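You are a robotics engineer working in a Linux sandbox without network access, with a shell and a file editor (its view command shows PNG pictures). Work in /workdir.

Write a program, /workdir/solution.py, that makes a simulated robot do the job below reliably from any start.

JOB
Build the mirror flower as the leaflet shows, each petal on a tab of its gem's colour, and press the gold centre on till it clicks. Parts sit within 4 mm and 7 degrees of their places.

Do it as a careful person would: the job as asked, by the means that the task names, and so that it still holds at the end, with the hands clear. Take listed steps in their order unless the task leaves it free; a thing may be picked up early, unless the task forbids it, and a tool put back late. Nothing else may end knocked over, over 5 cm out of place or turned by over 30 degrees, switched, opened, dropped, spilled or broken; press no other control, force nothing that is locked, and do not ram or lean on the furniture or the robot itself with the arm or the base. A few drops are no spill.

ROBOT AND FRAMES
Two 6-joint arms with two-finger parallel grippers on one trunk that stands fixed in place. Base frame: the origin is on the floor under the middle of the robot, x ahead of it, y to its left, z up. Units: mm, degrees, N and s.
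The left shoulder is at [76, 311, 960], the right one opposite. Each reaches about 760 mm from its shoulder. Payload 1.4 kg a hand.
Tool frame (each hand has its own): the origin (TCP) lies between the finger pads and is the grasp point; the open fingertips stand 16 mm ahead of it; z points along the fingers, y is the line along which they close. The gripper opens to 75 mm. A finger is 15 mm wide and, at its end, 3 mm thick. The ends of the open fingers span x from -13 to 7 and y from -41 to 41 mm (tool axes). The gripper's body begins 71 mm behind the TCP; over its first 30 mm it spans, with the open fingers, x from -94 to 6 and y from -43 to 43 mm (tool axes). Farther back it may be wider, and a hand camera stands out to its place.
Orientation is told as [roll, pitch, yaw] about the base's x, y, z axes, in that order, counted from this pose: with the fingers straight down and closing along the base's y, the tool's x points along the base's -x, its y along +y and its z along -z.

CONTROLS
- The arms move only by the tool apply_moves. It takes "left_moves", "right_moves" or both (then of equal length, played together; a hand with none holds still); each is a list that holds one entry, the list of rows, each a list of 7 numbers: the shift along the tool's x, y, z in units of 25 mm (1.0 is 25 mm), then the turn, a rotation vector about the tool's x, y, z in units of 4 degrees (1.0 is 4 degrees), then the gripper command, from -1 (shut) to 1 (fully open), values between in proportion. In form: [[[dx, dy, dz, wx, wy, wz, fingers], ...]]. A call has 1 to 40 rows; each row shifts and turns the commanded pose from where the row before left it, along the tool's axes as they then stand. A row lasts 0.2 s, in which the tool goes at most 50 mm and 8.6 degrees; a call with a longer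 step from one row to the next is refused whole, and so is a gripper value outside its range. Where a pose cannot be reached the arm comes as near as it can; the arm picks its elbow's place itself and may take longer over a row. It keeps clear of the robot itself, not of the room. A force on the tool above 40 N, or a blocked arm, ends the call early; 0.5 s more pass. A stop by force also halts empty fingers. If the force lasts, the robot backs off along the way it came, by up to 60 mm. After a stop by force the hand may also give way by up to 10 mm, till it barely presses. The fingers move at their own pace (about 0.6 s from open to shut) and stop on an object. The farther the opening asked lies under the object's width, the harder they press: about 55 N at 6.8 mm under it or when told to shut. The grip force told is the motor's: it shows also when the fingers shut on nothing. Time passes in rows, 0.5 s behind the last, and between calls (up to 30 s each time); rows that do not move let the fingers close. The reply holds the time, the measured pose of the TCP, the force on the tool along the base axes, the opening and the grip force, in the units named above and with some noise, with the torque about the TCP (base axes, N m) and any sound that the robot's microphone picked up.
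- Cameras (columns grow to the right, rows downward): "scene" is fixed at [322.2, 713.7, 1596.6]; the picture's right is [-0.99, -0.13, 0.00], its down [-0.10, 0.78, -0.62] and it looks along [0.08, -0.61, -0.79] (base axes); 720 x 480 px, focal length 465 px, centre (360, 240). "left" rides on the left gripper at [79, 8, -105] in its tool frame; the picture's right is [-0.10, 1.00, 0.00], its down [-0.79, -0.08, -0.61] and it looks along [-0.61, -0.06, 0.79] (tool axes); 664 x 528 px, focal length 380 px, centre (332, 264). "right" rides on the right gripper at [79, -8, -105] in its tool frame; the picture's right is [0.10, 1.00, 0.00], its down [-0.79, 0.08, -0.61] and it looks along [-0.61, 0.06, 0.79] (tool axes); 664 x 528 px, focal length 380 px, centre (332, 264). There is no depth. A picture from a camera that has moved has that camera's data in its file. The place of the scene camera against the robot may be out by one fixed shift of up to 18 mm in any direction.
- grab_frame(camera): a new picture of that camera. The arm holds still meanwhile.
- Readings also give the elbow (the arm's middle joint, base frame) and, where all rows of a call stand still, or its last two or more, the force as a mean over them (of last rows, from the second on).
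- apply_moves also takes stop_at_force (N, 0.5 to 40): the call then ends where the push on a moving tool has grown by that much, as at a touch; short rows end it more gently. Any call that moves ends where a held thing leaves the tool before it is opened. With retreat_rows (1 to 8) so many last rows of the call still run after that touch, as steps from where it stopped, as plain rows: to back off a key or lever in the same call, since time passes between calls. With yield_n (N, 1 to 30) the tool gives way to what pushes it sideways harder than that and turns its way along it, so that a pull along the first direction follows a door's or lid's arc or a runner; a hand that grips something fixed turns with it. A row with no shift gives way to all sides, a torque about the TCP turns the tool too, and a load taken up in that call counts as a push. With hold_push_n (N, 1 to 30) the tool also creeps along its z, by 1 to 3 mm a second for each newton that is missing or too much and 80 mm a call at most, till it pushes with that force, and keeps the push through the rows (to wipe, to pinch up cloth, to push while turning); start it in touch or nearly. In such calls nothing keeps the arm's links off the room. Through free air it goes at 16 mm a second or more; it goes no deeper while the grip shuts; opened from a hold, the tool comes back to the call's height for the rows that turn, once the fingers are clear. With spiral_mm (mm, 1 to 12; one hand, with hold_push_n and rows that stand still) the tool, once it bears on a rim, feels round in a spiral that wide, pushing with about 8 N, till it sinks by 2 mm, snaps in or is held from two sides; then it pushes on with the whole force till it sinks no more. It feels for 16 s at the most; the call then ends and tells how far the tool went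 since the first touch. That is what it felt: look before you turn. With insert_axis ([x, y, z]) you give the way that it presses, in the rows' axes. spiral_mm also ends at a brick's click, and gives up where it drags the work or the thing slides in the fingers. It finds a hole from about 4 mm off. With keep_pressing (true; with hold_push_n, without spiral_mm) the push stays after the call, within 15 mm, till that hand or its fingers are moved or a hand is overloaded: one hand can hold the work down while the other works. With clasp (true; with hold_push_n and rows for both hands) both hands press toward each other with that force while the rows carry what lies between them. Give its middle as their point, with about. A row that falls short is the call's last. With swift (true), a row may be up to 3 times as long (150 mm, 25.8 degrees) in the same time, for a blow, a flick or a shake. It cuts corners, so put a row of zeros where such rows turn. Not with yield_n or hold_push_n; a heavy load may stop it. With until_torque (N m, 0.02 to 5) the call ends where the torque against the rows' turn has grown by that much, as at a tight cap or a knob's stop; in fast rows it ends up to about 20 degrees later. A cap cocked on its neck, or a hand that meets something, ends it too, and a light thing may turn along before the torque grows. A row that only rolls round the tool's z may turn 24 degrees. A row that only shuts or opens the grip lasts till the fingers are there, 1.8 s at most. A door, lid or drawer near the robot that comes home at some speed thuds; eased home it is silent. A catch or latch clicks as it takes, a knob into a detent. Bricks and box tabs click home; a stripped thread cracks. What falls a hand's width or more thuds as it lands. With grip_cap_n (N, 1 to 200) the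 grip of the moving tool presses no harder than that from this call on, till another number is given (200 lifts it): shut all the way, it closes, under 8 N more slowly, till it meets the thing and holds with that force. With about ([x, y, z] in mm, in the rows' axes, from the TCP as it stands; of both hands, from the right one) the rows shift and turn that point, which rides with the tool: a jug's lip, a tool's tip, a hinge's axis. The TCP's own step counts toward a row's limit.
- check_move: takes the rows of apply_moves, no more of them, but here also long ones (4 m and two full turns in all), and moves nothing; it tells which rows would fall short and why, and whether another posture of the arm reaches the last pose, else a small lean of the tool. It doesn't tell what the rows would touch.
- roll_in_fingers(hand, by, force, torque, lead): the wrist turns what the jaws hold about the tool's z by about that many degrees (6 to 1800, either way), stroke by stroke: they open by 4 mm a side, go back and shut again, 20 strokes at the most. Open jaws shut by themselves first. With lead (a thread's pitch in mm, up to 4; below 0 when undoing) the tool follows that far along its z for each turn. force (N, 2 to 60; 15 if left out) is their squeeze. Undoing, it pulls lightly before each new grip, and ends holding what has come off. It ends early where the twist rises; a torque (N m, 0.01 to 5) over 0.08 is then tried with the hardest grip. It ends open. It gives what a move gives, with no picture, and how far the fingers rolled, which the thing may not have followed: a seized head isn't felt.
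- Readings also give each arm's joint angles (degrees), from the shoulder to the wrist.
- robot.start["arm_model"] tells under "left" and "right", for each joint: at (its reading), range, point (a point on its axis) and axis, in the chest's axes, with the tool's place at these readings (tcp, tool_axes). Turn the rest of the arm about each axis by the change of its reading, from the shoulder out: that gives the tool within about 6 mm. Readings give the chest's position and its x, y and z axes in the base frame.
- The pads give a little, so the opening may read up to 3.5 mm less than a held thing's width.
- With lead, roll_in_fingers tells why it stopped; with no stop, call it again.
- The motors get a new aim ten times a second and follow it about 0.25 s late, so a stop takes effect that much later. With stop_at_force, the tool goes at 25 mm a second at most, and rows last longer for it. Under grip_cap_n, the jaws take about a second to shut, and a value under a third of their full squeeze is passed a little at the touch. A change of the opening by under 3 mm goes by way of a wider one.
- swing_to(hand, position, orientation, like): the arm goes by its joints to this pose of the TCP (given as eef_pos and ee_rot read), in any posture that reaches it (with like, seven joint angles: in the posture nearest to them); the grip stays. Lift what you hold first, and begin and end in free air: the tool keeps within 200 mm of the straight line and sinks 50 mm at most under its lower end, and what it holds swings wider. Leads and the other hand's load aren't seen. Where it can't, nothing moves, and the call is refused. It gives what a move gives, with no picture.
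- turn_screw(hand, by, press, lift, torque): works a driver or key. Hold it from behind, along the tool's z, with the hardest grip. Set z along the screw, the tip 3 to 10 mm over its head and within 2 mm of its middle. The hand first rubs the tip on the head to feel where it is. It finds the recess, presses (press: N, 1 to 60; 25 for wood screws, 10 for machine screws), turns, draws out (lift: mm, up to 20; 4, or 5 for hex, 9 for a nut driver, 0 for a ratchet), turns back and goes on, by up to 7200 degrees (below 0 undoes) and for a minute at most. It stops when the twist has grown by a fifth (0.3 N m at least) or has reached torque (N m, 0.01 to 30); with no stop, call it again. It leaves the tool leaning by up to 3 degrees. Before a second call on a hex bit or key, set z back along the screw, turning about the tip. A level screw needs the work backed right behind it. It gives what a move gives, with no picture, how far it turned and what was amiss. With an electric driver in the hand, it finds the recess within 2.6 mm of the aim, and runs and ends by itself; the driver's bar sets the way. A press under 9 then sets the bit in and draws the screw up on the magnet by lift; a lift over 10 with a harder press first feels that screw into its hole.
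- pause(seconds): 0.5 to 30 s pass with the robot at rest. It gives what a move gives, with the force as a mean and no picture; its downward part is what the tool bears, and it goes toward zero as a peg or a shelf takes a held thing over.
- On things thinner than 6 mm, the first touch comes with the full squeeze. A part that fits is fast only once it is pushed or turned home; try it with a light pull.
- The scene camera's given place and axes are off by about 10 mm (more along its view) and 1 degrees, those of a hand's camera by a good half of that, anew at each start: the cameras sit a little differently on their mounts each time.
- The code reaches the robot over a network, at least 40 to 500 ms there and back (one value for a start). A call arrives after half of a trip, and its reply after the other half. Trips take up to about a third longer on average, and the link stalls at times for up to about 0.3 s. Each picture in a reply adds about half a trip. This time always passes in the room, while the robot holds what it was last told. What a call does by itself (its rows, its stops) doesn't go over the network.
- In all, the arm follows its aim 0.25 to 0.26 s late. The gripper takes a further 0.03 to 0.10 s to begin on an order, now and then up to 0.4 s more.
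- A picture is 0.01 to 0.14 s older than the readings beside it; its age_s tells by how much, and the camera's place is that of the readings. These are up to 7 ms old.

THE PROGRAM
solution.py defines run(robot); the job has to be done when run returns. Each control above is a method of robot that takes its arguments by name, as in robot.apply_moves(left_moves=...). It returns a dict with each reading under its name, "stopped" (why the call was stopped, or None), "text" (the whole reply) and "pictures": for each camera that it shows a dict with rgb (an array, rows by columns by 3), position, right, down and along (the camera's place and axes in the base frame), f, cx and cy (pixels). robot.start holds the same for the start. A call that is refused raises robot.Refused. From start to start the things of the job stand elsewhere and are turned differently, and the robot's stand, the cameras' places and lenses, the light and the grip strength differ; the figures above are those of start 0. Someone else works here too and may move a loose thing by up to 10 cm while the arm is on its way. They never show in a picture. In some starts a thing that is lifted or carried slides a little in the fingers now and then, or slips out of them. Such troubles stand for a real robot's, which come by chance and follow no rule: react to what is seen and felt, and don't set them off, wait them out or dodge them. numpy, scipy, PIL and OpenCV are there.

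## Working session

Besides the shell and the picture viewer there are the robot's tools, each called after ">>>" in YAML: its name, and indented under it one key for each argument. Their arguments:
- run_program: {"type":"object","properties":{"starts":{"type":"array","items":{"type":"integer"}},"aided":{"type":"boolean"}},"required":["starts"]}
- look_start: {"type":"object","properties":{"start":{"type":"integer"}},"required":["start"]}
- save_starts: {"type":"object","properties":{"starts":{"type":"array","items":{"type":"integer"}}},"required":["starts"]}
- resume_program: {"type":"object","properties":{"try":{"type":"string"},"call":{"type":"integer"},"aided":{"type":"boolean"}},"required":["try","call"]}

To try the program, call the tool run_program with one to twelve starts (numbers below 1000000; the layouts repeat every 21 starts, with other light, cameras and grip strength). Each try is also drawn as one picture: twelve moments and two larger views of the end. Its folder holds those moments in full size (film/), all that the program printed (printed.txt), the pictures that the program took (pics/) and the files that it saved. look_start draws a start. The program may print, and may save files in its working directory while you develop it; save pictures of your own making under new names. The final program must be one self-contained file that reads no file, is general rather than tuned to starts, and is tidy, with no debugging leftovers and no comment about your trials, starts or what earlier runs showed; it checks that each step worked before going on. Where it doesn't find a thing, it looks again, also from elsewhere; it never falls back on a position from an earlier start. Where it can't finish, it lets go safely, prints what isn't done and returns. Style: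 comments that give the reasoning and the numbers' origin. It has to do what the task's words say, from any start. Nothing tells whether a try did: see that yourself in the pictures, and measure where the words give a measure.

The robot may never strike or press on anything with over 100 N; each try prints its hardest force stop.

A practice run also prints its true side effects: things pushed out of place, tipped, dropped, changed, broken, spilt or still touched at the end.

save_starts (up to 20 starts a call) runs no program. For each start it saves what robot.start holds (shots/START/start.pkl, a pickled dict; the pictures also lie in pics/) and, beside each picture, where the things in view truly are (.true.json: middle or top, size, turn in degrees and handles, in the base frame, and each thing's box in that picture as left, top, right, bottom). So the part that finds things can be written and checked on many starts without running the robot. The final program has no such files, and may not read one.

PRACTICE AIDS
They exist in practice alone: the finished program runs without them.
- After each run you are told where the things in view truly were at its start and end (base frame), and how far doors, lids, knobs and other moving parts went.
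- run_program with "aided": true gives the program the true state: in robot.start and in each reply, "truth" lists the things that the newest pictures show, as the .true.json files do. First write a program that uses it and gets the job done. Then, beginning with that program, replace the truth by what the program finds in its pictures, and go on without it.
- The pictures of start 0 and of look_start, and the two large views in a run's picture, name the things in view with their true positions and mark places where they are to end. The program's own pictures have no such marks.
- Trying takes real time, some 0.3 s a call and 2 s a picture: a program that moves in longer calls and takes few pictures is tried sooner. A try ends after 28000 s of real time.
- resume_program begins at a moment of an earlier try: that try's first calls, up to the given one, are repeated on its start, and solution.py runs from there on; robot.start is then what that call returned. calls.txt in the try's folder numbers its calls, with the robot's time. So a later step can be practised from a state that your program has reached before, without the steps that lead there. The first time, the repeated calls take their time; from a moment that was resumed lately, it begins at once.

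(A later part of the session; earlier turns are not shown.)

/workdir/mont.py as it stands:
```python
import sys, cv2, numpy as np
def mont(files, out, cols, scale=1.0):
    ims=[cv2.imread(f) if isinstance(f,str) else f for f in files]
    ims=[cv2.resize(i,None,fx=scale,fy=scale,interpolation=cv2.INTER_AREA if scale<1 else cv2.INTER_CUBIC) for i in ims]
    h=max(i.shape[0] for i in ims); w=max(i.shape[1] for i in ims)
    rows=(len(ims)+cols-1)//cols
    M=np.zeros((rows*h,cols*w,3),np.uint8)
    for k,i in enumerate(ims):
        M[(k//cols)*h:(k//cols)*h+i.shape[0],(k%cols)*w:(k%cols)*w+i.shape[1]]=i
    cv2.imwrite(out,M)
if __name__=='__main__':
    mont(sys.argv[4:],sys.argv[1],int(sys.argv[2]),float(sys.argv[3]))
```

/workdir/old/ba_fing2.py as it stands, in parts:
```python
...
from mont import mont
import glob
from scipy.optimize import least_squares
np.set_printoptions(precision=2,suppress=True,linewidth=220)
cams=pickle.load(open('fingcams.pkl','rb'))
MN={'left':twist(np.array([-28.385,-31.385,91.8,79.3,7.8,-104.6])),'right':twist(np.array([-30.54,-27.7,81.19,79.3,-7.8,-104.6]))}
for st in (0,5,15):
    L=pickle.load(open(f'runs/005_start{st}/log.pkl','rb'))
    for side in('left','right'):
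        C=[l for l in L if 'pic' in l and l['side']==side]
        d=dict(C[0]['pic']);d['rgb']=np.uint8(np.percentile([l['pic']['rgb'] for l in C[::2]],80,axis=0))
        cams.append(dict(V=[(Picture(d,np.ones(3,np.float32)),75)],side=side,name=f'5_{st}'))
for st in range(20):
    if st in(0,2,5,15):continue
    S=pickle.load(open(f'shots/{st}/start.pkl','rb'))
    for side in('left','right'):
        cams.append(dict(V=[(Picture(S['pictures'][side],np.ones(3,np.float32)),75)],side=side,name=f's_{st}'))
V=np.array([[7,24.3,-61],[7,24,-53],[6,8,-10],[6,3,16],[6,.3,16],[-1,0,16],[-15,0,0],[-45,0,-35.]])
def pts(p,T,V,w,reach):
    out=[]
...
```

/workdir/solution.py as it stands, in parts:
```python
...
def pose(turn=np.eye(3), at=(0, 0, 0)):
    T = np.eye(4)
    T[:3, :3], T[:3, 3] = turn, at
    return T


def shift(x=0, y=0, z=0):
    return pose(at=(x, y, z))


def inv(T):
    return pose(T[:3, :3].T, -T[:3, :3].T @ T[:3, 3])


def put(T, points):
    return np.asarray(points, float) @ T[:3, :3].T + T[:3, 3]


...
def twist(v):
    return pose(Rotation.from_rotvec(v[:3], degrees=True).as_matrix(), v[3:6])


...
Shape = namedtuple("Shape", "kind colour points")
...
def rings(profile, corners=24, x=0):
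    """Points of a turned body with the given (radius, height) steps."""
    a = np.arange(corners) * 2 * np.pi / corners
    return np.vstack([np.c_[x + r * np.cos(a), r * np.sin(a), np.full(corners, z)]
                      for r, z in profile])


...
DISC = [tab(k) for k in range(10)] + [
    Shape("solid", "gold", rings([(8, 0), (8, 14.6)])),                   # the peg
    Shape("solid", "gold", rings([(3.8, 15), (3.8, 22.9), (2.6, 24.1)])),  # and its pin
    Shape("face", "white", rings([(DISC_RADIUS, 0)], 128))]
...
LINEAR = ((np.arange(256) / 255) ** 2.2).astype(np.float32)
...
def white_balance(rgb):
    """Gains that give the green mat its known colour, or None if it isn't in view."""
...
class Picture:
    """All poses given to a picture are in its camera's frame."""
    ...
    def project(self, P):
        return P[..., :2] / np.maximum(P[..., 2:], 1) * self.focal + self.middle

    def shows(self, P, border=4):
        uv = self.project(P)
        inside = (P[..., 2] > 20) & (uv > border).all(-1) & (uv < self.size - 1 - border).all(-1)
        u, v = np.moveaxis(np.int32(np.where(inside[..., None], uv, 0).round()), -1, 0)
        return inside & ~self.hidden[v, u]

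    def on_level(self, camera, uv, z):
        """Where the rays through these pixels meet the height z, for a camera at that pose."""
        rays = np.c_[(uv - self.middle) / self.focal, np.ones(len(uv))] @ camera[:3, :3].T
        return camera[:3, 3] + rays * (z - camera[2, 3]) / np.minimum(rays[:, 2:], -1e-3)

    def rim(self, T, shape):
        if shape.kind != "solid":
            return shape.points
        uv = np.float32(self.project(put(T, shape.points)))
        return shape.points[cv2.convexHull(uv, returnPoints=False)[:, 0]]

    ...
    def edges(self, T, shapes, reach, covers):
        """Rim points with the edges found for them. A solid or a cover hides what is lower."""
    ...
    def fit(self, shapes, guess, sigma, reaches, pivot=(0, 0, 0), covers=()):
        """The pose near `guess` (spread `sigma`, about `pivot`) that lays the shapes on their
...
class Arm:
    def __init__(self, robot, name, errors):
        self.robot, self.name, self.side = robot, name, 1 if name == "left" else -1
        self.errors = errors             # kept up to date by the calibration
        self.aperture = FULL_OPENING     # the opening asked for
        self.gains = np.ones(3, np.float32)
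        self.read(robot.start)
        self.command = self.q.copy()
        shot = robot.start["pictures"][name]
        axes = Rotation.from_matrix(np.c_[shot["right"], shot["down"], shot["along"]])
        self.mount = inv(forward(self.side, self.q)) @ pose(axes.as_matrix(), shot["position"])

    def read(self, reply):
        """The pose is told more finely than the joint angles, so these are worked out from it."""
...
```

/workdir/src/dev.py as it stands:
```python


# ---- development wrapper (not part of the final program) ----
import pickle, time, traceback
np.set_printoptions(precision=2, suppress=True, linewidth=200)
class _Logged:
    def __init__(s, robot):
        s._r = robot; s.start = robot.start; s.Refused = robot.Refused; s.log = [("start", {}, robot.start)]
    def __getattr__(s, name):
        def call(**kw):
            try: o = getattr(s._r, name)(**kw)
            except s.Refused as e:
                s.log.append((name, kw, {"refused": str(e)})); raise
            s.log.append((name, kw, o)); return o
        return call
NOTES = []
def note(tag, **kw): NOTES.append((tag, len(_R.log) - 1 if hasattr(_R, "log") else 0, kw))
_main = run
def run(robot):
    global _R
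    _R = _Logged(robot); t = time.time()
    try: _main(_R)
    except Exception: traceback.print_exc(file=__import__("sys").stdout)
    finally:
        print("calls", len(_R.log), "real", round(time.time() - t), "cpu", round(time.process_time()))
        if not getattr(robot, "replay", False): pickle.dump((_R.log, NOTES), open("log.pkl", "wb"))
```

View /workdir/runs/007_start0/film.png

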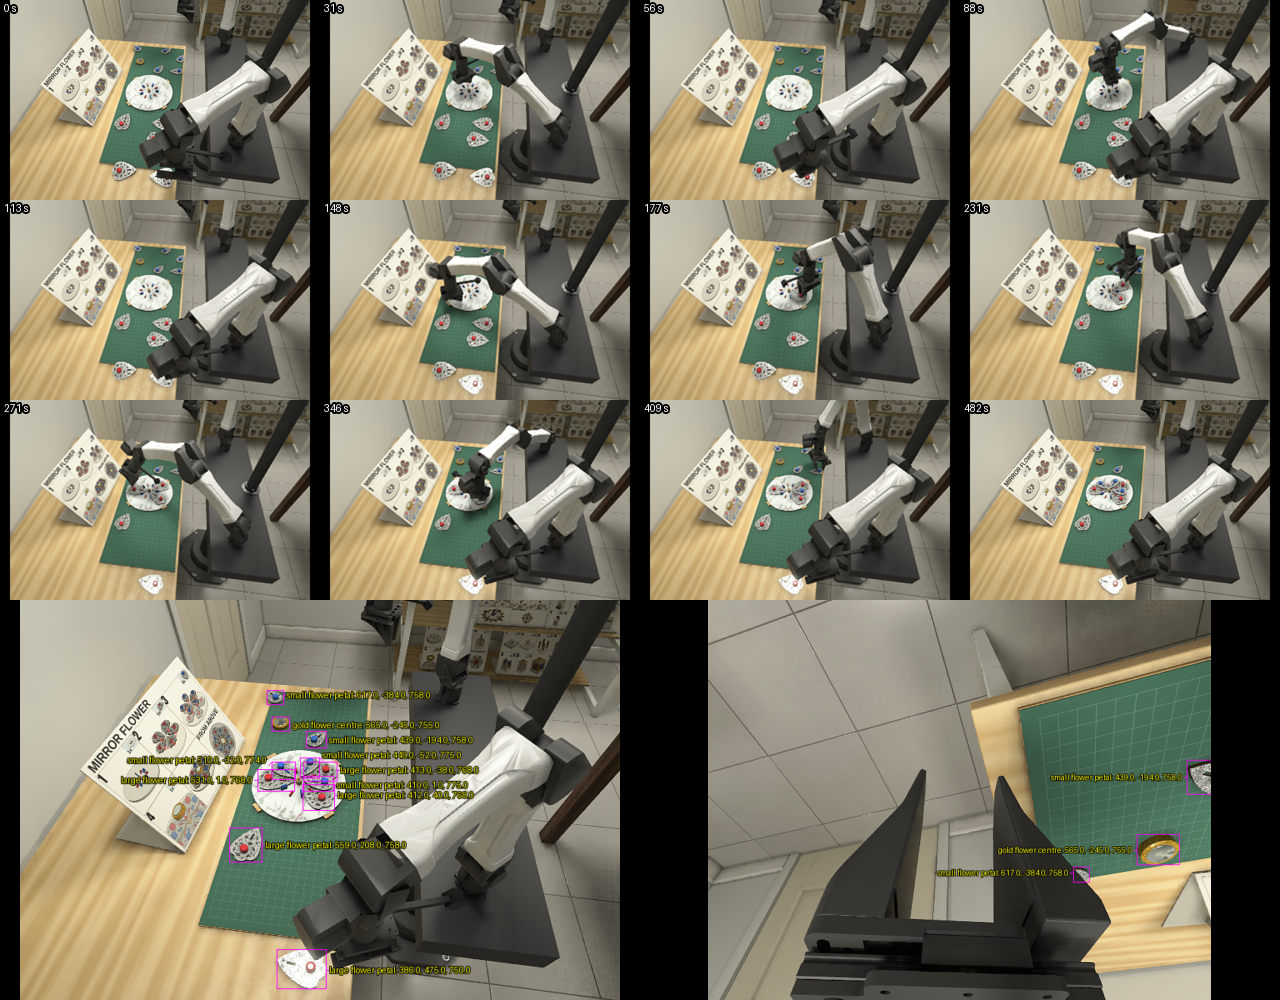

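```bash
cd /workdir; cat > dbg.py <<'EOF'
"""helpers for looking at logs; exec after the solution's source"""
import pickle,sys,time
from mont import mont
np.set_printoptions(precision=2,suppress=True,linewidth=220)
def load(run): return pickle.load(open(f'/workdir/runs/{run}/log.pkl','rb'))
def shot(log,i):
    while log[i][0] not in('grab_frame',): i-=1
    return next(iter(log[i][2]['pictures'].values()))
def draw(pic,items,z=1,col=(0,255,255)):
    im=cv2.resize(pic.rgb[...,::-1],None,fx=z,fy=z,interpolation=cv2.INTER_CUBIC)
    for shapes,T in items:
        for s in shapes:
            P=put(T,pic.rim(T,s));P=P[P[:,2]>10]
            if len(P)>2: cv2.polylines(im,[np.int32((pic.project(P).clip(-3000,3000)*z+(z-1)/2)*16)],True,col,1,cv2.LINE_AA,4)
    return im
def label(im,t):
    im=np.ascontiguousarray(im);cv2.putText(im,str(t),(4,16),0,.55,(0,0,0),3,cv2.LINE_AA);cv2.putText(im,str(t),(4,16),0,.55,(255,255,255),1,cv2.LINE_AA);return im
ONE=np.ones(3,np.float32)
EOF
cat > t1.py <<'EOF'
exec(open('solution.py').read());exec(open('dbg.py').read())
log,N=load('007_start0')
ims=[];seen=set()
for tag,i,k in N:
    if tag in('hover','in','left') and (k['k'] in(4,0,9)):
        if tag=='hover' and (k['k'],) in seen: continue
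        seen.add((k['k'],))
        p=Picture(shot(log,i),ONE)
        it=[]
        if tag=='hover': it=[(DISC,k['fit'][0])]
        ims.append(label(draw(p,it)[:430],f"{tag} {k['k']}"))
mont(ims,'v/t.png',3)
EOF
python3 t1.py
```

```text
Traceback (most recent call last):
  File "/workdir/t1.py", line 2, in <module>
    log,N=load('007_start0')
          ~~~~^^^^^^^^^^^^^^
  File "<string>", line 5, in load
FileNotFoundError: [Errno 2] No such file or directory: '/workdir/runs/007_start0/log.pkl'
```

View /workdir/v/t.png

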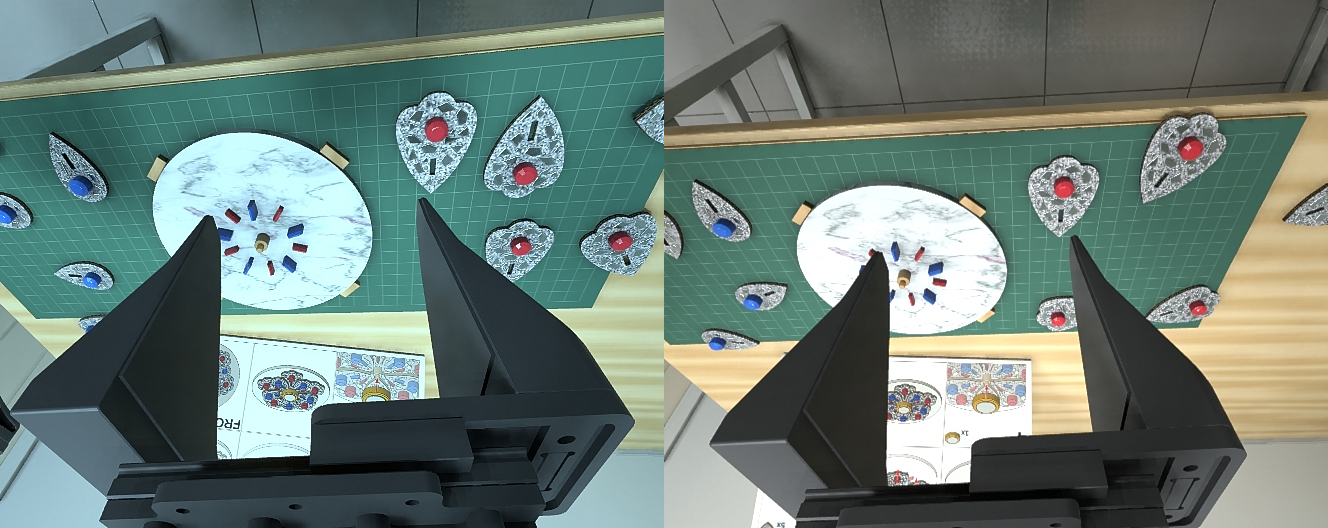

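```bash
cd /workdir; ls -la runs/007_start0 runs/007_start0/pics | head -30; ls -la runs/005_start0 ; tail -3 runs/007_start0/printed.txt; head -c 900 runs/007_start0/calls.txt; df -h . | tail -1; ls runs/007_start0/pics | wc -l
```

```text
runs/007_start0:
total 1644
drwxr-xr-x  4 agent agent    4096 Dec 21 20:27 .
drwxr-xr-x 11 agent agent    4096 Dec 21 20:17 ..
-rw-r--r--  1 agent agent    5745 Jan  1  1970 calls.txt
drwxr-xr-x  2 agent agent    4096 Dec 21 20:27 film
-rw-r--r--  1 agent agent 1592882 Jan  1  1970 film.png
drwxr-xr-x  2 agent agent   12288 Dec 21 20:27 pics
-rw-r--r--  1 agent agent   12994 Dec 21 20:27 printed.txt
-rw-r--r--  1 agent agent   40139 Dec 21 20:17 solution.py

runs/007_start0/pics:
total 44784
drwxr-xr-x 2 agent agent  12288 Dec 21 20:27 .
drwxr-xr-x 4 agent agent   4096 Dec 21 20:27 ..
-rw-r--r-- 1 agent agent    197 Jan  1  1970 000_left.json
-rw-r--r-- 1 agent agent 429243 Jan  1  1970 000_left.png
-rw-r--r-- 1 agent agent    195 Jan  1  1970 000_right.json
-rw-r--r-- 1 agent agent 445705 Jan  1  1970 000_right.png
-rw-r--r-- 1 agent agent    197 Jan  1  1970 000_scene.json
-rw-r--r-- 1 agent agent 483910 Jan  1  1970 000_scene.png
-rw-r--r-- 1 agent agent    198 Jan  1  1970 005_left.json
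-rw-r--r-- 1 agent agent 482310 Jan  1  1970 005_left.png
-rw-r--r-- 1 agent agent    196 Jan  1  1970 007_left.json
-rw-r--r-- 1 agent agent 494627 Jan  1  1970 007_left.png
-rw-r--r-- 1 agent agent    198 Jan  1  1970 010_left.json
-rw-r--r-- 1 agent agent 473639 Jan  1  1970 010_left.png
-rw-r--r-- 1 agent agent    194 Jan  1  1970 012_left.json
-rw-r--r-- 1 agent agent 441075 Jan  1  1970 012_left.png
-rw-r--r-- 1 agent agent    195 Jan  1  1970 015_left.json
total 76016
drwxr-xr-x  4 agent agent     4096 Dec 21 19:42 .
drwxr-xr-x 11 agent agent     4096 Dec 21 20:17 ..
-rw-r--r--  1 agent agent     3566 Jan  1  1970 calls.txt
drwxr-xr-x  2 agent agent     4096 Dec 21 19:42 film
-rw-r--r--  1 agent agent  1512309 Jan  1  1970 film.png
-rw-r--r--  1 agent agent 76294651 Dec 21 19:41 log.pkl
drwxr-xr-x  2 agent agent     4096 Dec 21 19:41 pics
-rw-r--r--  1 agent agent        0 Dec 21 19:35 printed.txt
-rw-r--r--  1 agent agent     4289 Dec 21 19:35 solution.py
left [ 1.1  -0.2  -0.08  1.22  1.46  0.04] 0.54
no way blue
calls 251 real 560 cpu 31
1 0.9 s swing_to
2 1.8 s swing_to
3 6.2 s apply_moves
4 6.2 s grab_frame
5 8.4 s apply_moves
6 8.5 s grab_frame
7 11.9 s apply_moves
8 12.0 s grab_frame
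9 15.7 s apply_moves
10 15.8 s grab_frame
11 21.4 s apply_moves
12 21.5 s grab_frame
13 25.5 s apply_moves
14 25.6 s grab_frame
15 31.2 s apply_moves
16 31.3 s grab_frame
17 40.0 s apply_moves
18 40.1 s grab_frame
19 46.8 s apply_moves
20 46.9 s grab_frame
21 51.5 s apply_moves
22 51.6 s grab_frame
23 55.7 s apply_moves
24 55.8 s grab_frame
25 58.5 s apply_moves
26 62.9 s apply_moves
27 63.0 s grab_frame
28 65.1 s apply_moves
29 65.2 s grab_frame
30 68.6 s apply_moves
31 68.7 s grab_frame
32 72.4 s apply_moves
33 72.5 s grab_frame
34 78.2 s apply_moves
35 78.3 s grab_frame
36 82.7 s apply_moves
37 82.7 s grab_frame
38 88.3 s apply_moves
39 88.4 s grab_frame
40 97.3 s apply_moves
41 97.4 s grab_frame
42 104.1 s apply_moves
43 104.3 s grab/dev/vda        252G  4.3G   77G   6% /
194
```

```bash
cd /workdir; python3 - <<'EOF'
s=open('src/dev.py').read()
s=s.replace('''s.log = [("start", {}, robot.start)]''','''s.log = [("start", {}, _bare(robot.start))]''').replace("s.log.append((name, kw, o)); return o","s.log.append((name, kw, _bare(o))); return o")
s=s.replace("class _Logged:",'''def _bare(o):
    return {**o, "pictures": {c: {k: v for k, v in p.items() if k != "rgb"} for c, p in (o.get("pictures") or {}).items()}}
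class _Logged:''')
open('src/dev.py','w').write(s)
s=open('dbg.py').read()
a=s.index('def load');b=s.index('def draw')
s=s[:a]+'''import glob
class Lazy(dict):
    def __missing__(s,k):
        if k!='rgb': raise KeyError(k)
        return np.ascontiguousarray(cv2.imread(s['file'])[...,::-1])
def load(run):
    d=sorted(glob.glob(f'/workdir/runs/{run}*'))[-1]
    log,N=pickle.load(open(d+'/log.pkl','rb'))
    files={c:sorted(glob.glob(f'{d}/pics/*_{c}.png'),key=lambda f:int(f.split('/')[-1].split('_')[0])) for c in('left','right','scene')}
    want={c:sum(c in (o.get('pictures') or {}) for _,_,o in log) for c in files}
    for c in files: files[c]=[None]*(want[c]-len(files[c]))+files[c][-want[c]:] if want[c] else []
    for _,_,o in log:
        for c in list(o.get('pictures') or {}): o['pictures'][c]=Lazy(o['pictures'][c],file=files[c].pop(0))
    return log,N
def shot(log,i):
    while log[i][0] not in('grab_frame',): i-=1
    return next(iter(log[i][2]['pictures'].values()))
'''+s[b:]
open('dbg.py','w').write(s)
EOF
ls runs/007_start0/pics/*.png | xargs -n1 basename | tr '\n' ' '; F=($(ls runs/007_start0/pics/*.png | tail -n +4)); echo ${#F[@]}; python3 mont.py v/t.png 3 1 ${F[32]} ${F[35]} ${F[37]} ${F[38]} ${F[39]}  ${F[53]} ${F[54]} ${F[55]} ${F[56]}
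```

```text
000_left.png 000_right.png 000_scene.png 005_left.png 007_left.png 010_left.png 012_left.png 015_left.png 017_left.png 020_left.png 023_left.png 026_left.png 028_left.png 031_left.png 035_right.png 037_right.png 040_right.png 042_right.png 045_right.png 047_right.png 050_right.png 053_right.png 056_right.png 058_right.png 061_right.png 065_left.png 067_left.png 071_left.png 073_left.png 082_left.png 084_left.png 086_left.png 090_left.png 094_left.png 096_left.png 099_left.png 102_left.png 107_left.png 108_left.png 111_left.png 114_left.png 118_left.png 120_left.png 123_left.png 126_left.png 130_left.png 131_left.png 133_left.png 137_left.png 140_left.png 143_left.png 146_left.png 148_left.png 154_left.png 156_left.png 158_left.png 161_left.png 165_left.png 167_left.png 170_left.png 173_left.png 180_left.png 183_left.png 186_left.png 189_left.png 194_right.png 196_right.png 199_right.png 201_right.png 209_right.png 210_right.png 212_right.png 215_right.png 219_right.png 221_right.png 224_right.png 226_right.png 228_right.png 229_right.png 232_right.png 235_right.png 239_right.png 242_right.png 245_right.png 247_right.png 254_right.png 256_right.png 259_right.png 262_right.png 265_right.png 267_right.png 270_right.png 273_right.png 278_right.png 280_right.png 282_right.png 285_right.png 94
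```

View /workdir/v/t.png

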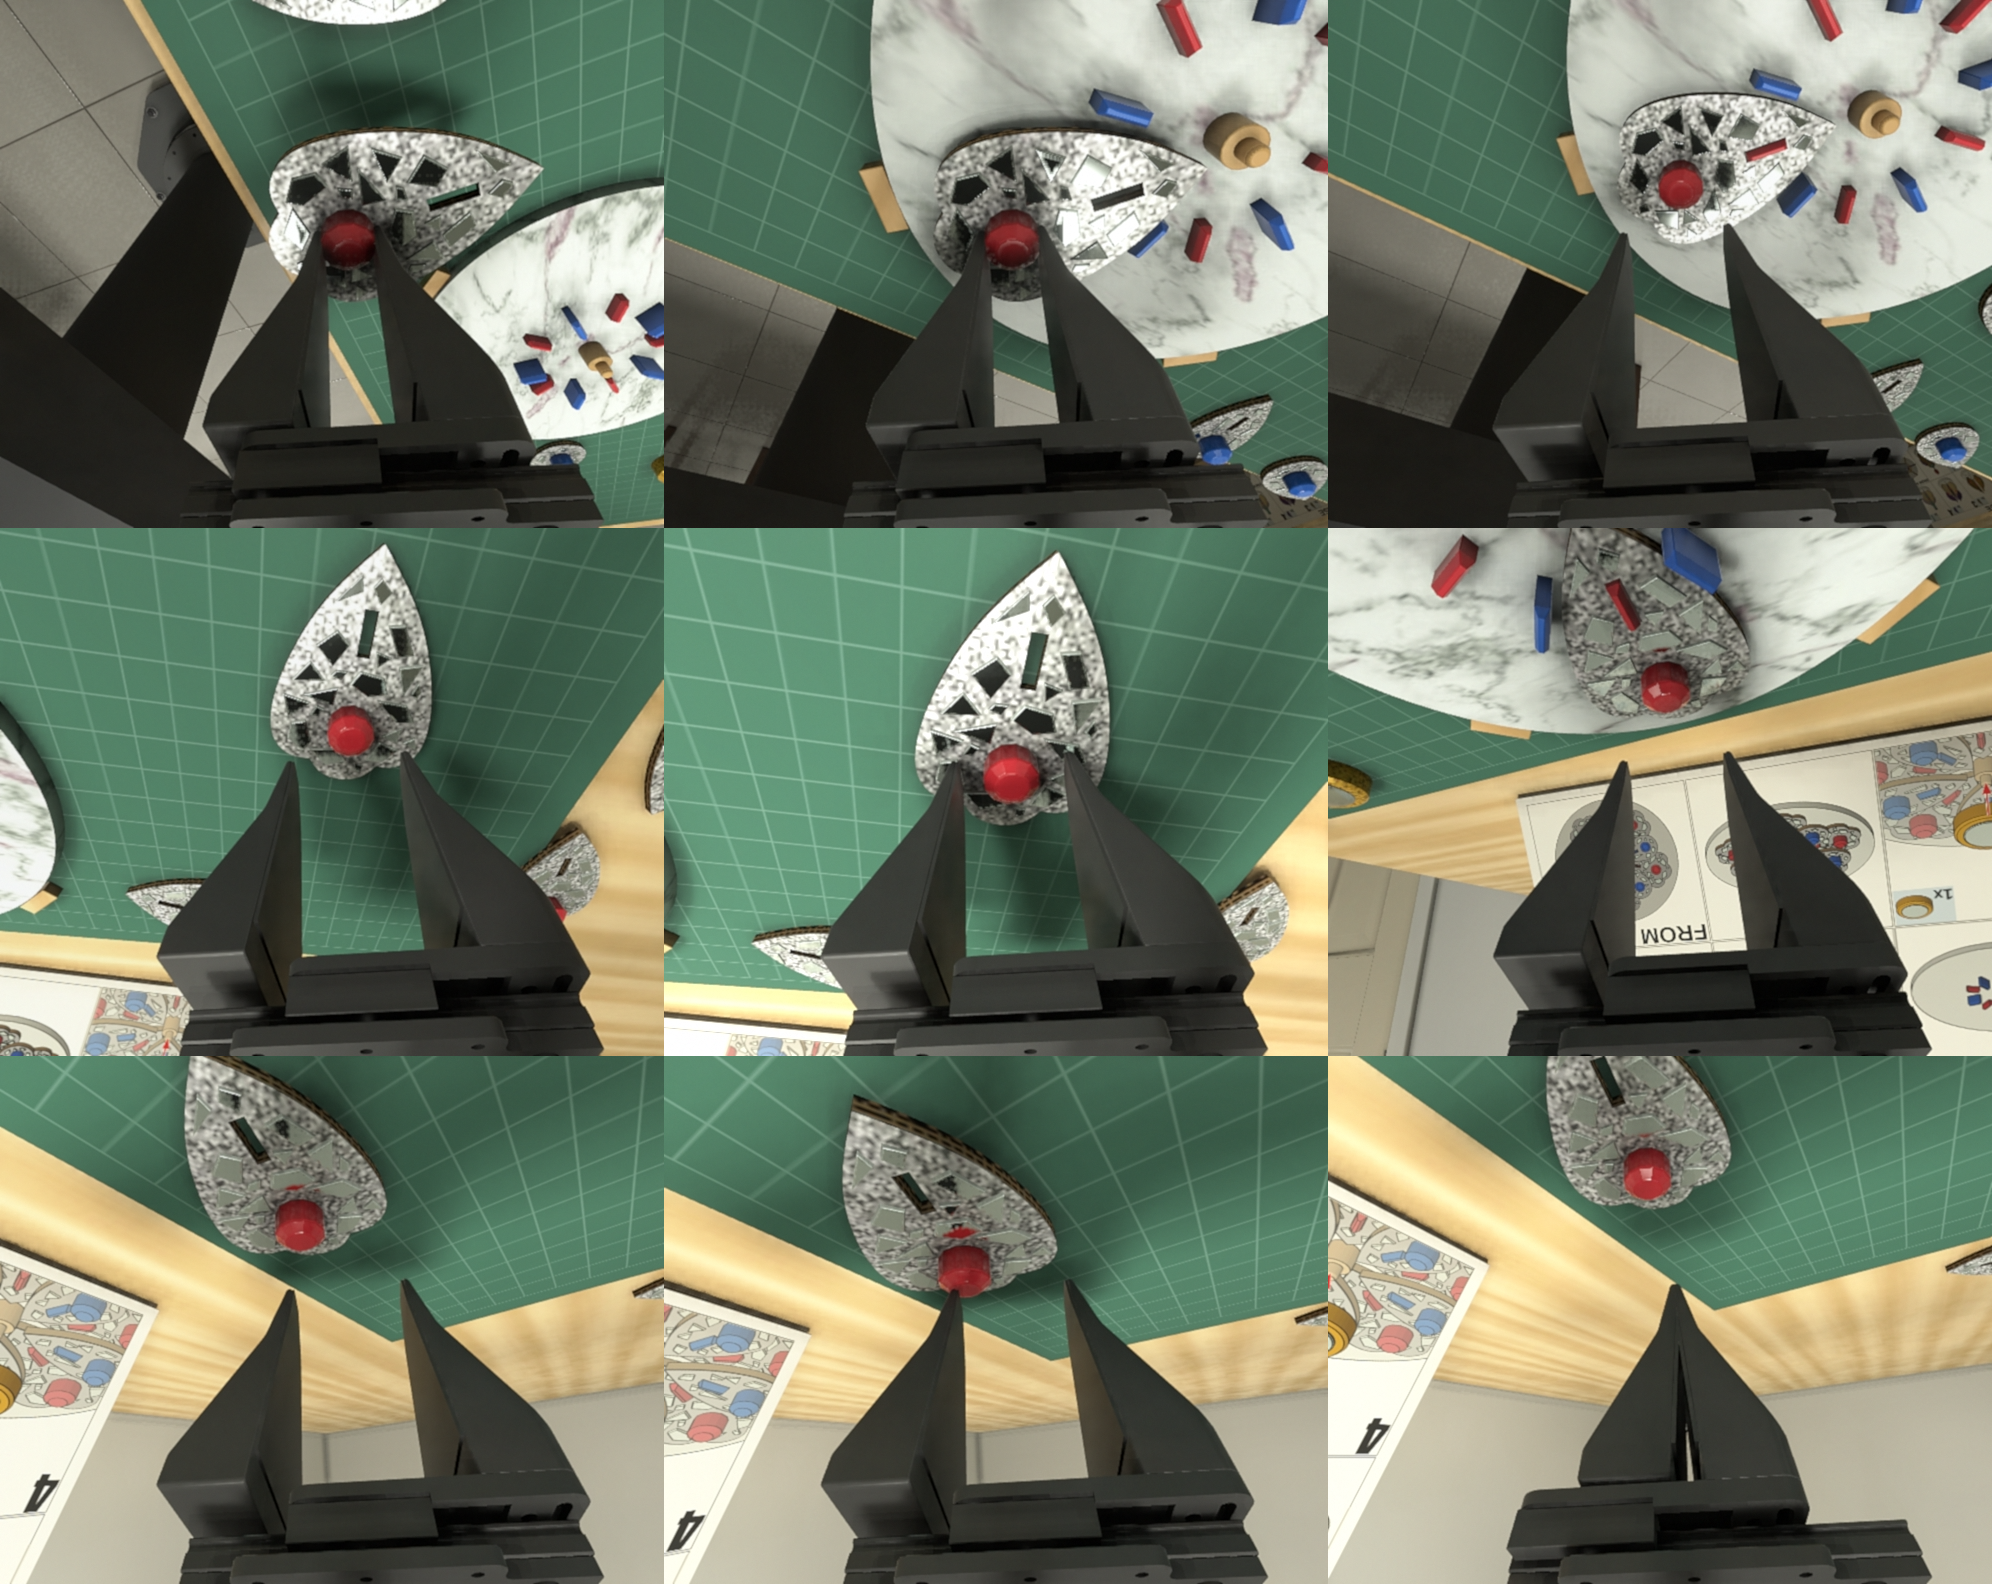

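```bash
cd /workdir; cat > t1.py <<'EOF'
exec(open('solution.py').read());exec(open('dbg.py').read())
import json
L=pickle.load(open('runs/004_start0/log.pkl','rb'))
print(type(L),L[79].keys() if isinstance(L[79],dict) else [type(x) for x in L[79]])
for st in range(20):
    T={}
    for f in glob.glob(f'shots/{st}/pics/*.true.json'):
        j=json.load(open(f))
        for t in (j if isinstance(j,list) else j.get('things',[])): T[json.dumps({k:v for k,v in t.items() if 'box' not in k})]=1
    if st==0: print(*T,sep='\n')
EOF
python3 t1.py; F=($(ls runs/007_start0/pics/*right.png)); python3 mont.py v/t.png 3 1 runs/007_start0/pics/{058,061,219,239,194,262}_right.png
```

```text
<class 'list'> dict_keys(['tag', 'side', 'cmd', 'o'])
{"name": "large flower petal", "centre": [502.0, 441.0, 755.0], "size": [74.0, 103.0, 20.0], "yaw": -79.0, "tilt": 8, "foot_top_z": [739.0, 771.0]}
{"name": "large flower petal", "centre": [380.0, 283.0, 758.0], "size": [74.0, 103.0, 20.0], "yaw": -90.0, "tilt": 0, "foot_top_z": [748.0, 768.0]}
{"name": "large flower petal", "centre": [369.0, 194.0, 758.0], "size": [74.0, 103.0, 20.0], "yaw": 90.0, "tilt": 0, "foot_top_z": [748.0, 768.0]}
{"name": "large flower petal", "centre": [341.0, 447.0, 754.0], "size": [74.0, 103.0, 20.0], "yaw": 93.0, "tilt": 7, "foot_top_z": [739.0, 769.0]}
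{"name": "large flower petal", "centre": [562.0, 205.0, 758.0], "size": [74.0, 103.0, 20.0], "yaw": -16.0, "tilt": 0, "foot_top_z": [748.0, 768.0]}
{"name": "small flower petal", "centre": [329.0, -187.0, 758.0], "size": [50.0, 83.0, 20.0], "yaw": 98.0, "tilt": 0, "foot_top_z": [748.0, 768.0]}
{"name": "small flower petal", "centre": [436.0, -193.0, 758.0], "size": [50.0, 83.0, 20.0], "yaw": -31.0, "tilt": 0, "foot_top_z": [748.0, 768.0]}
{"name": "small flower petal", "centre": [408.0, -383.0, 758.0], "size": [50.0, 83.0, 20.0], "yaw": -45.0, "tilt": 0, "foot_top_z": [748.0, 768.0]}
{"name": "small flower petal", "centre": [306.0, -313.0, 758.0], "size": [50.0, 83.0, 20.0], "yaw": -23.0, "tilt": 0, "foot_top_z": [748.0, 768.0]}
{"name": "small flower petal", "centre": [617.0, -384.0, 758.0], "size": [50.0, 83.0, 20.0], "yaw": 42.0, "tilt": 0, "foot_top_z": [748.0, 768.0]}
{"name": "gold flower centre", "centre": [565.0, -245.0, 755.0], "size": [54.0, 54.0, 14.0], "yaw": -50.0, "tilt": 0, "foot_top_z": [748.0, 762.0]}
```

View /workdir/v/t.png

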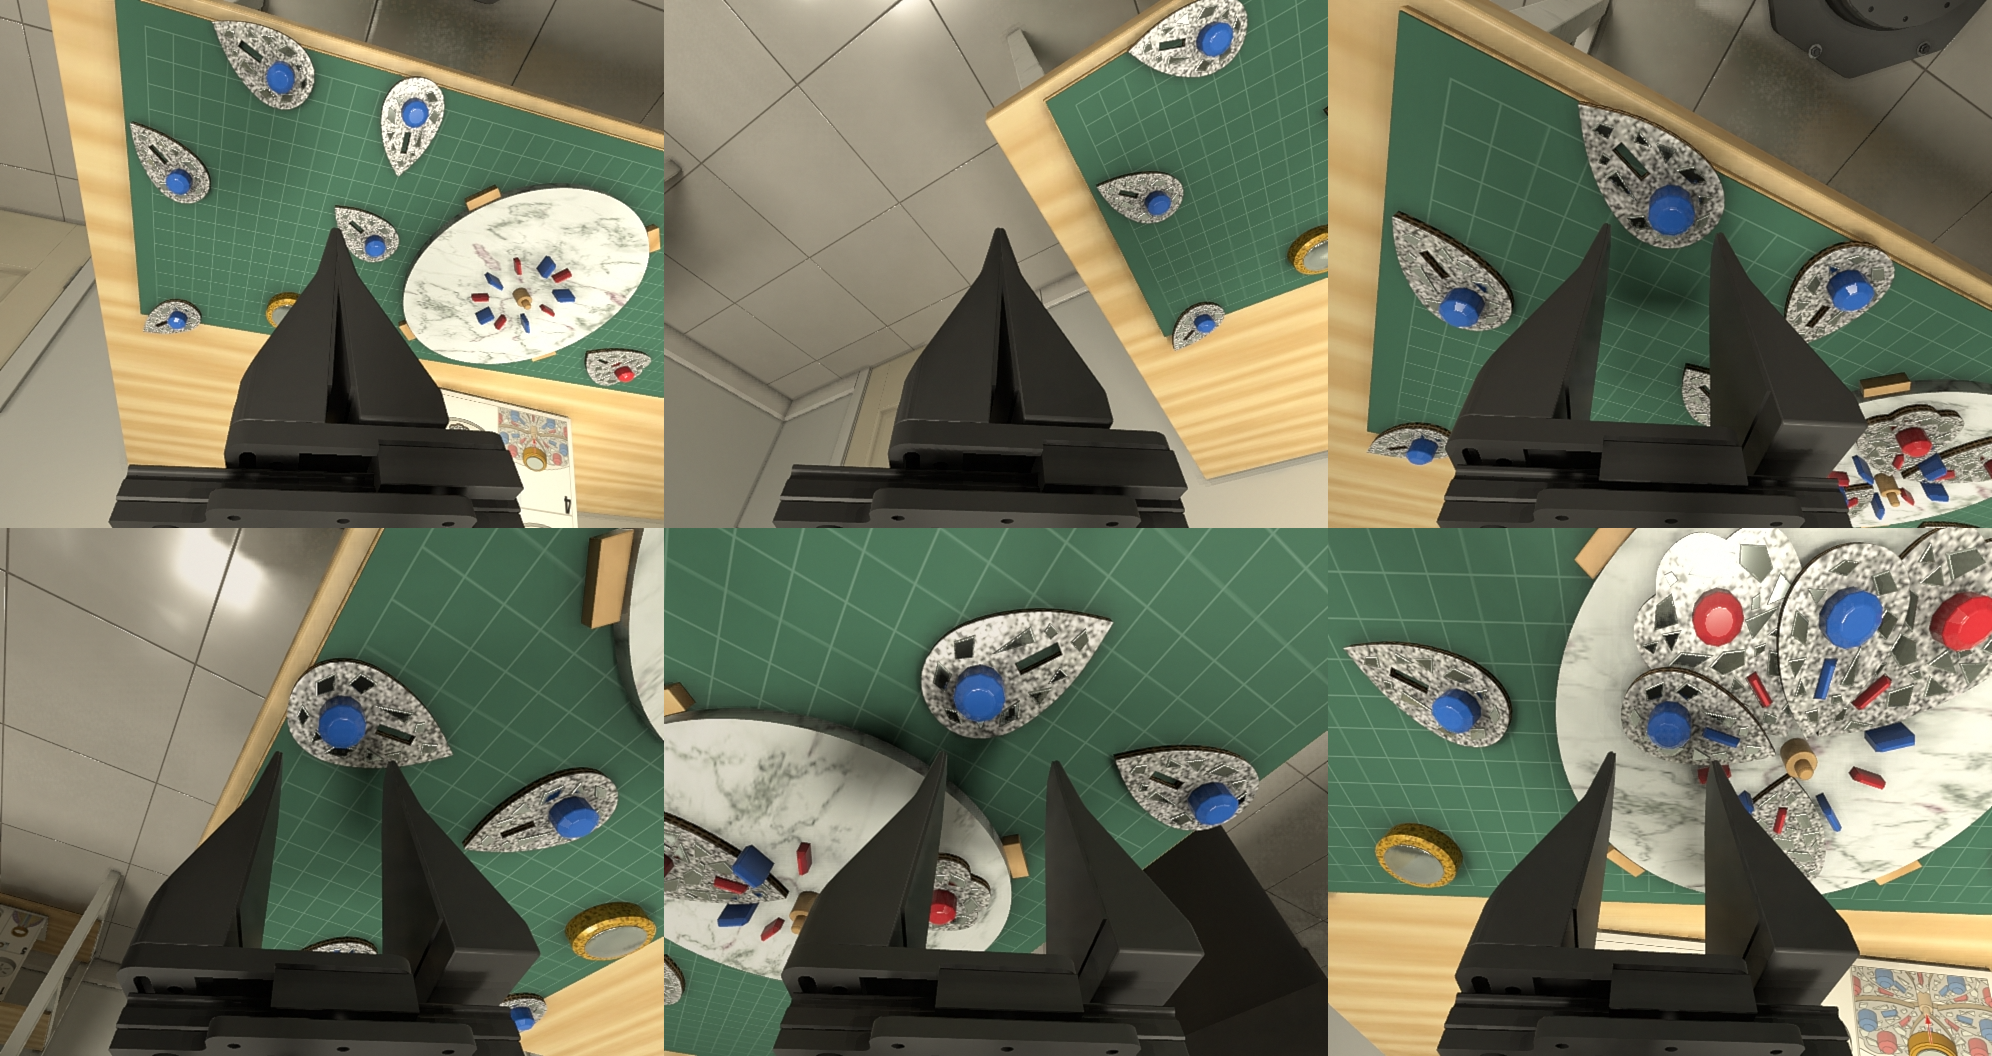

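```bash
cd /workdir; cat > t1.py <<'EOF'
exec(open('solution.py').read());exec(open('dbg.py').read())
L=pickle.load(open('runs/004_start0/log.pkl','rb'))
ims=[]
for i,l in enumerate(L):
    for c,d in (l['o'].get('pictures') or {}).items():
        if c!='right': continue
        p=Picture(d,ONE);cam=pose(np.c_[d['right'],d['down'],d['along']],d['position']);P=put(inv(cam),[565,-245,755])
        if p.shows(P,40) and P[2]<330:
            u,v=np.int32(p.project(P));ims.append(label(cv2.resize(cv2.getRectSubPix(p.rgb[...,::-1].copy(),(240,200),(float(u),float(v))),None,fx=3,fy=3,interpolation=cv2.INTER_CUBIC),i))
print(len(ims));mont(ims[:6],'v/t.png',3)
EOF
python3 t1.py
```

```text
4
```

View /workdir/v/t.png

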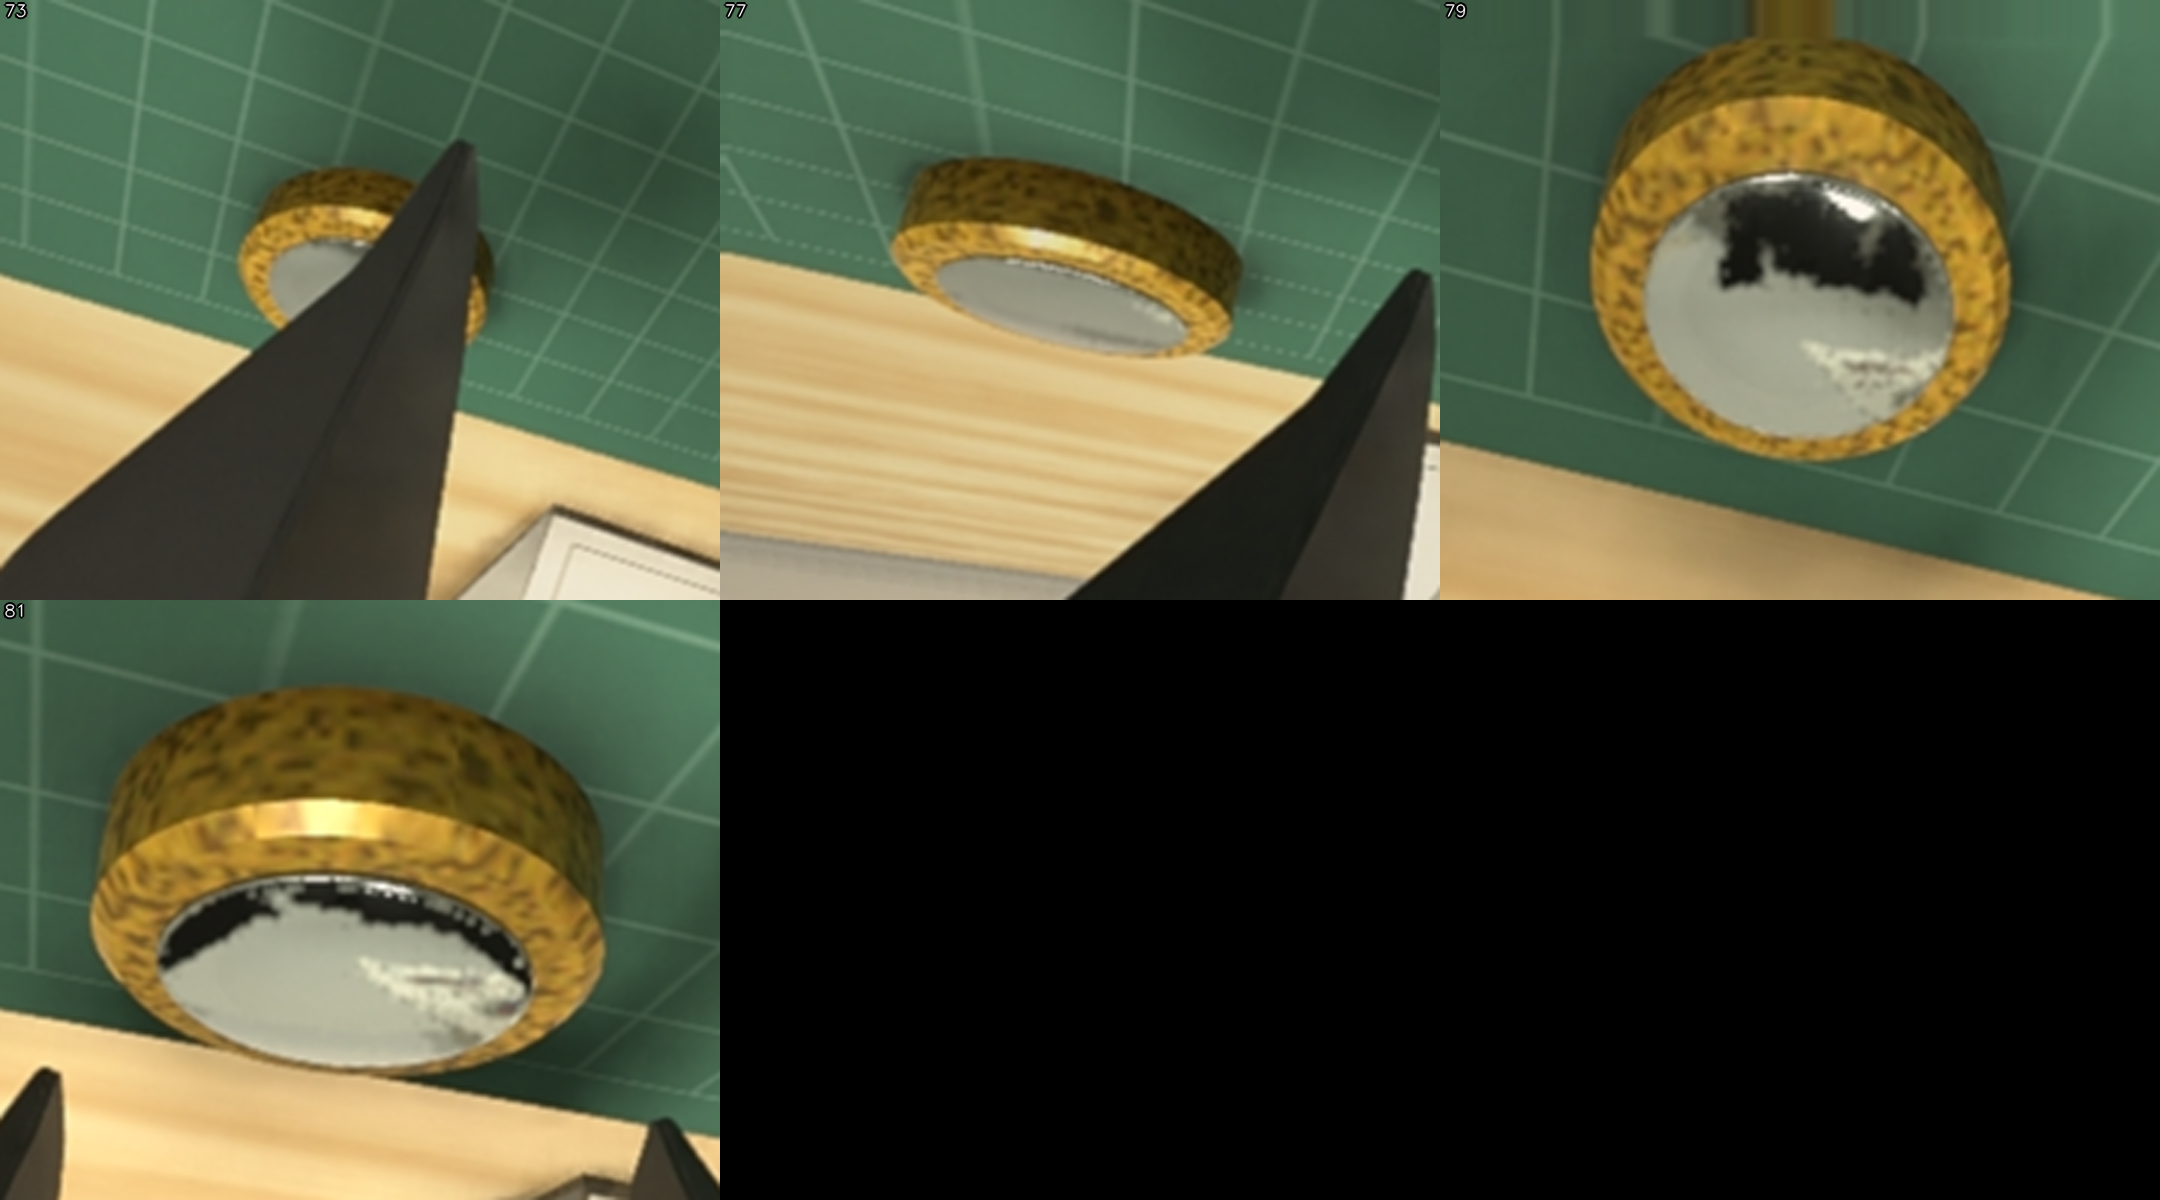

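```bash
cd /workdir; cat > t1.py <<'EOF'
exec(open('solution.py').read());exec(open('dbg.py').read())
from scipy.optimize import least_squares
L=pickle.load(open('runs/004_start0/log.pkl','rb'))
def model(x): return [Shape('solid','gold',rings([(27,0),(27,x[0]),(x[1],14)],48)),Shape('hole','gold',rings([(x[2],x[3])],48))]
x=np.array([12,24.5,19.5,14.3]);V=[]
for i in(73,77,79,81):
    d=L[i]['o']['pictures']['right'];p=Picture(d,white_balance(d['rgb']));cam=pose(np.c_[d['right'],d['down'],d['along']],d['position'])
    im=LINEAR[p.rgb]*white_balance(d['rgb']);p.maps['gold']=im[...,0]-2.5*im[...,2]
    m=(im[...,0]>5*im[...,2])&(im[...,1]>.3*im[...,0]);n,lab,st,ce=cv2.connectedComponentsWithStats(cv2.morphologyEx(np.uint8(m),cv2.MORPH_OPEN,np.ones((3,3))));k=1+np.argmax(st[1:,4])
    print(np.median(im[lab==k],0),st[1:,4])
    g=p.on_level(cam,ce[k:k+1],757)[0];p.hidden=cv2.dilate(np.uint8(cv2.morphologyEx(np.uint8(p.light<.035),cv2.MORPH_OPEN,np.ones((5,5)))),np.ones((9,9)))>0 if i==73 else p.hidden
    V.append([p,inv(cam)@shift(g[0],g[1],748)])
for it in range(3):
    for v in V:
        f=v[0].fit(model(x),v[1],[3,3,.1,8,8,8],(16,10,6,3,2,2) if it==0 else (3,2),(0,0,7));v[1]=f.pose;print(f.hits,f.seen,np.sqrt(np.diag(f.cov)))
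    E=[v[0].edges(v[1],model(x),2,()) for v in V[1:]]
    def res(y):
        out=[]
        for k,(v,(X,n,uv,ok,w)) in enumerate(zip(V[1:],E)):
            r=np.hypot(X[:,0],X[:,1]);z=X[:,2]
            r2=np.where(w==1,y[2],np.where(z>x[0],np.interp(z,[x[0],14],[27,y[1]]),27));z2=np.where(w==1,y[3],np.interp(z,[0,x[0],14],[0,y[0],14]))
            Y=np.c_[X[:,:2]*(r2/r)[:,None],z2]
            out.append((((uv-v[0].project(put(v[1]@twist(y[4+6*k:10+6*k]),Y)))*n).sum(1))[ok])
        return np.r_[np.concatenate(out),y[4:]*.1,(y[:4]-x)*.3]
    r=least_squares(res,np.r_[x,np.zeros(18)],loss='soft_l1',f_scale=.3);x=r.x[:4];print(x,np.median(abs(r.fun)))
ims=[]
for p,T in V:
    u,v=p.project(put(T,[0,0,7]))*3;ims.append(cv2.getRectSubPix(draw(p,[(model(x),T)],3,(255,0,255)),(600,480),(float(u),float(v))))
mont(ims,'v/t.png',2)
EOF
python3 t1.py
```

```text
[0.24 0.14 0.01] [1101  118   18   76   31]
[0.07 0.05 0.  ] [   9   20   15    9   15   22    9 3355   30   18   19   16   53   24    9   23   58   53    9   34]
[0.31 0.18 0.02] [8120   18  133   73   87   15]
[0.15 0.09 0.01] [10625     9     9     9    18   107    60]
[17.  6.] [56 34] [2.39 1.84 0.1  4.02 0.9  3.85]
[35. 21.] [124  77] [1.07 0.58 0.1  1.43 0.31 0.67]
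[24. 23.] [107 112] [1.01 0.81 0.1  0.63 0.21 0.93]
[35. 31.] [207 126] [0.53 0.44 0.1  0.36 0.13 0.28]
[11.99 24.94 19.66 14.37] 0.5742784562683172
[15.  7.] [55 34] [2.66 2.14 0.1  4.32 1.   4.16]
[36. 21.] [124  78] [0.92 0.53 0.1  1.47 0.32 0.64]
[27. 27.] [107 112] [0.97 0.8  0.1  0.54 0.17 0.8 ]
[32. 32.] [207 126] [0.47 0.42 0.1  0.36 0.14 0.28]
[11.99 25.39 19.8  14.46] 0.6124682851744786
[13.  7.] [55 33] [2.7  1.92 0.1  4.07 0.92 3.79]
[36. 20.] [125  78] [0.91 0.53 0.1  1.54 0.3  0.67]
[26. 27.] [107 112] [0.96 0.8  0.1  0.59 0.19 0.86]
[38. 32.] [206 127] [0.49 0.44 0.1  0.34 0.13 0.26]
[11.88 25.04 19.83 14.28] 0.5790401628778132
```

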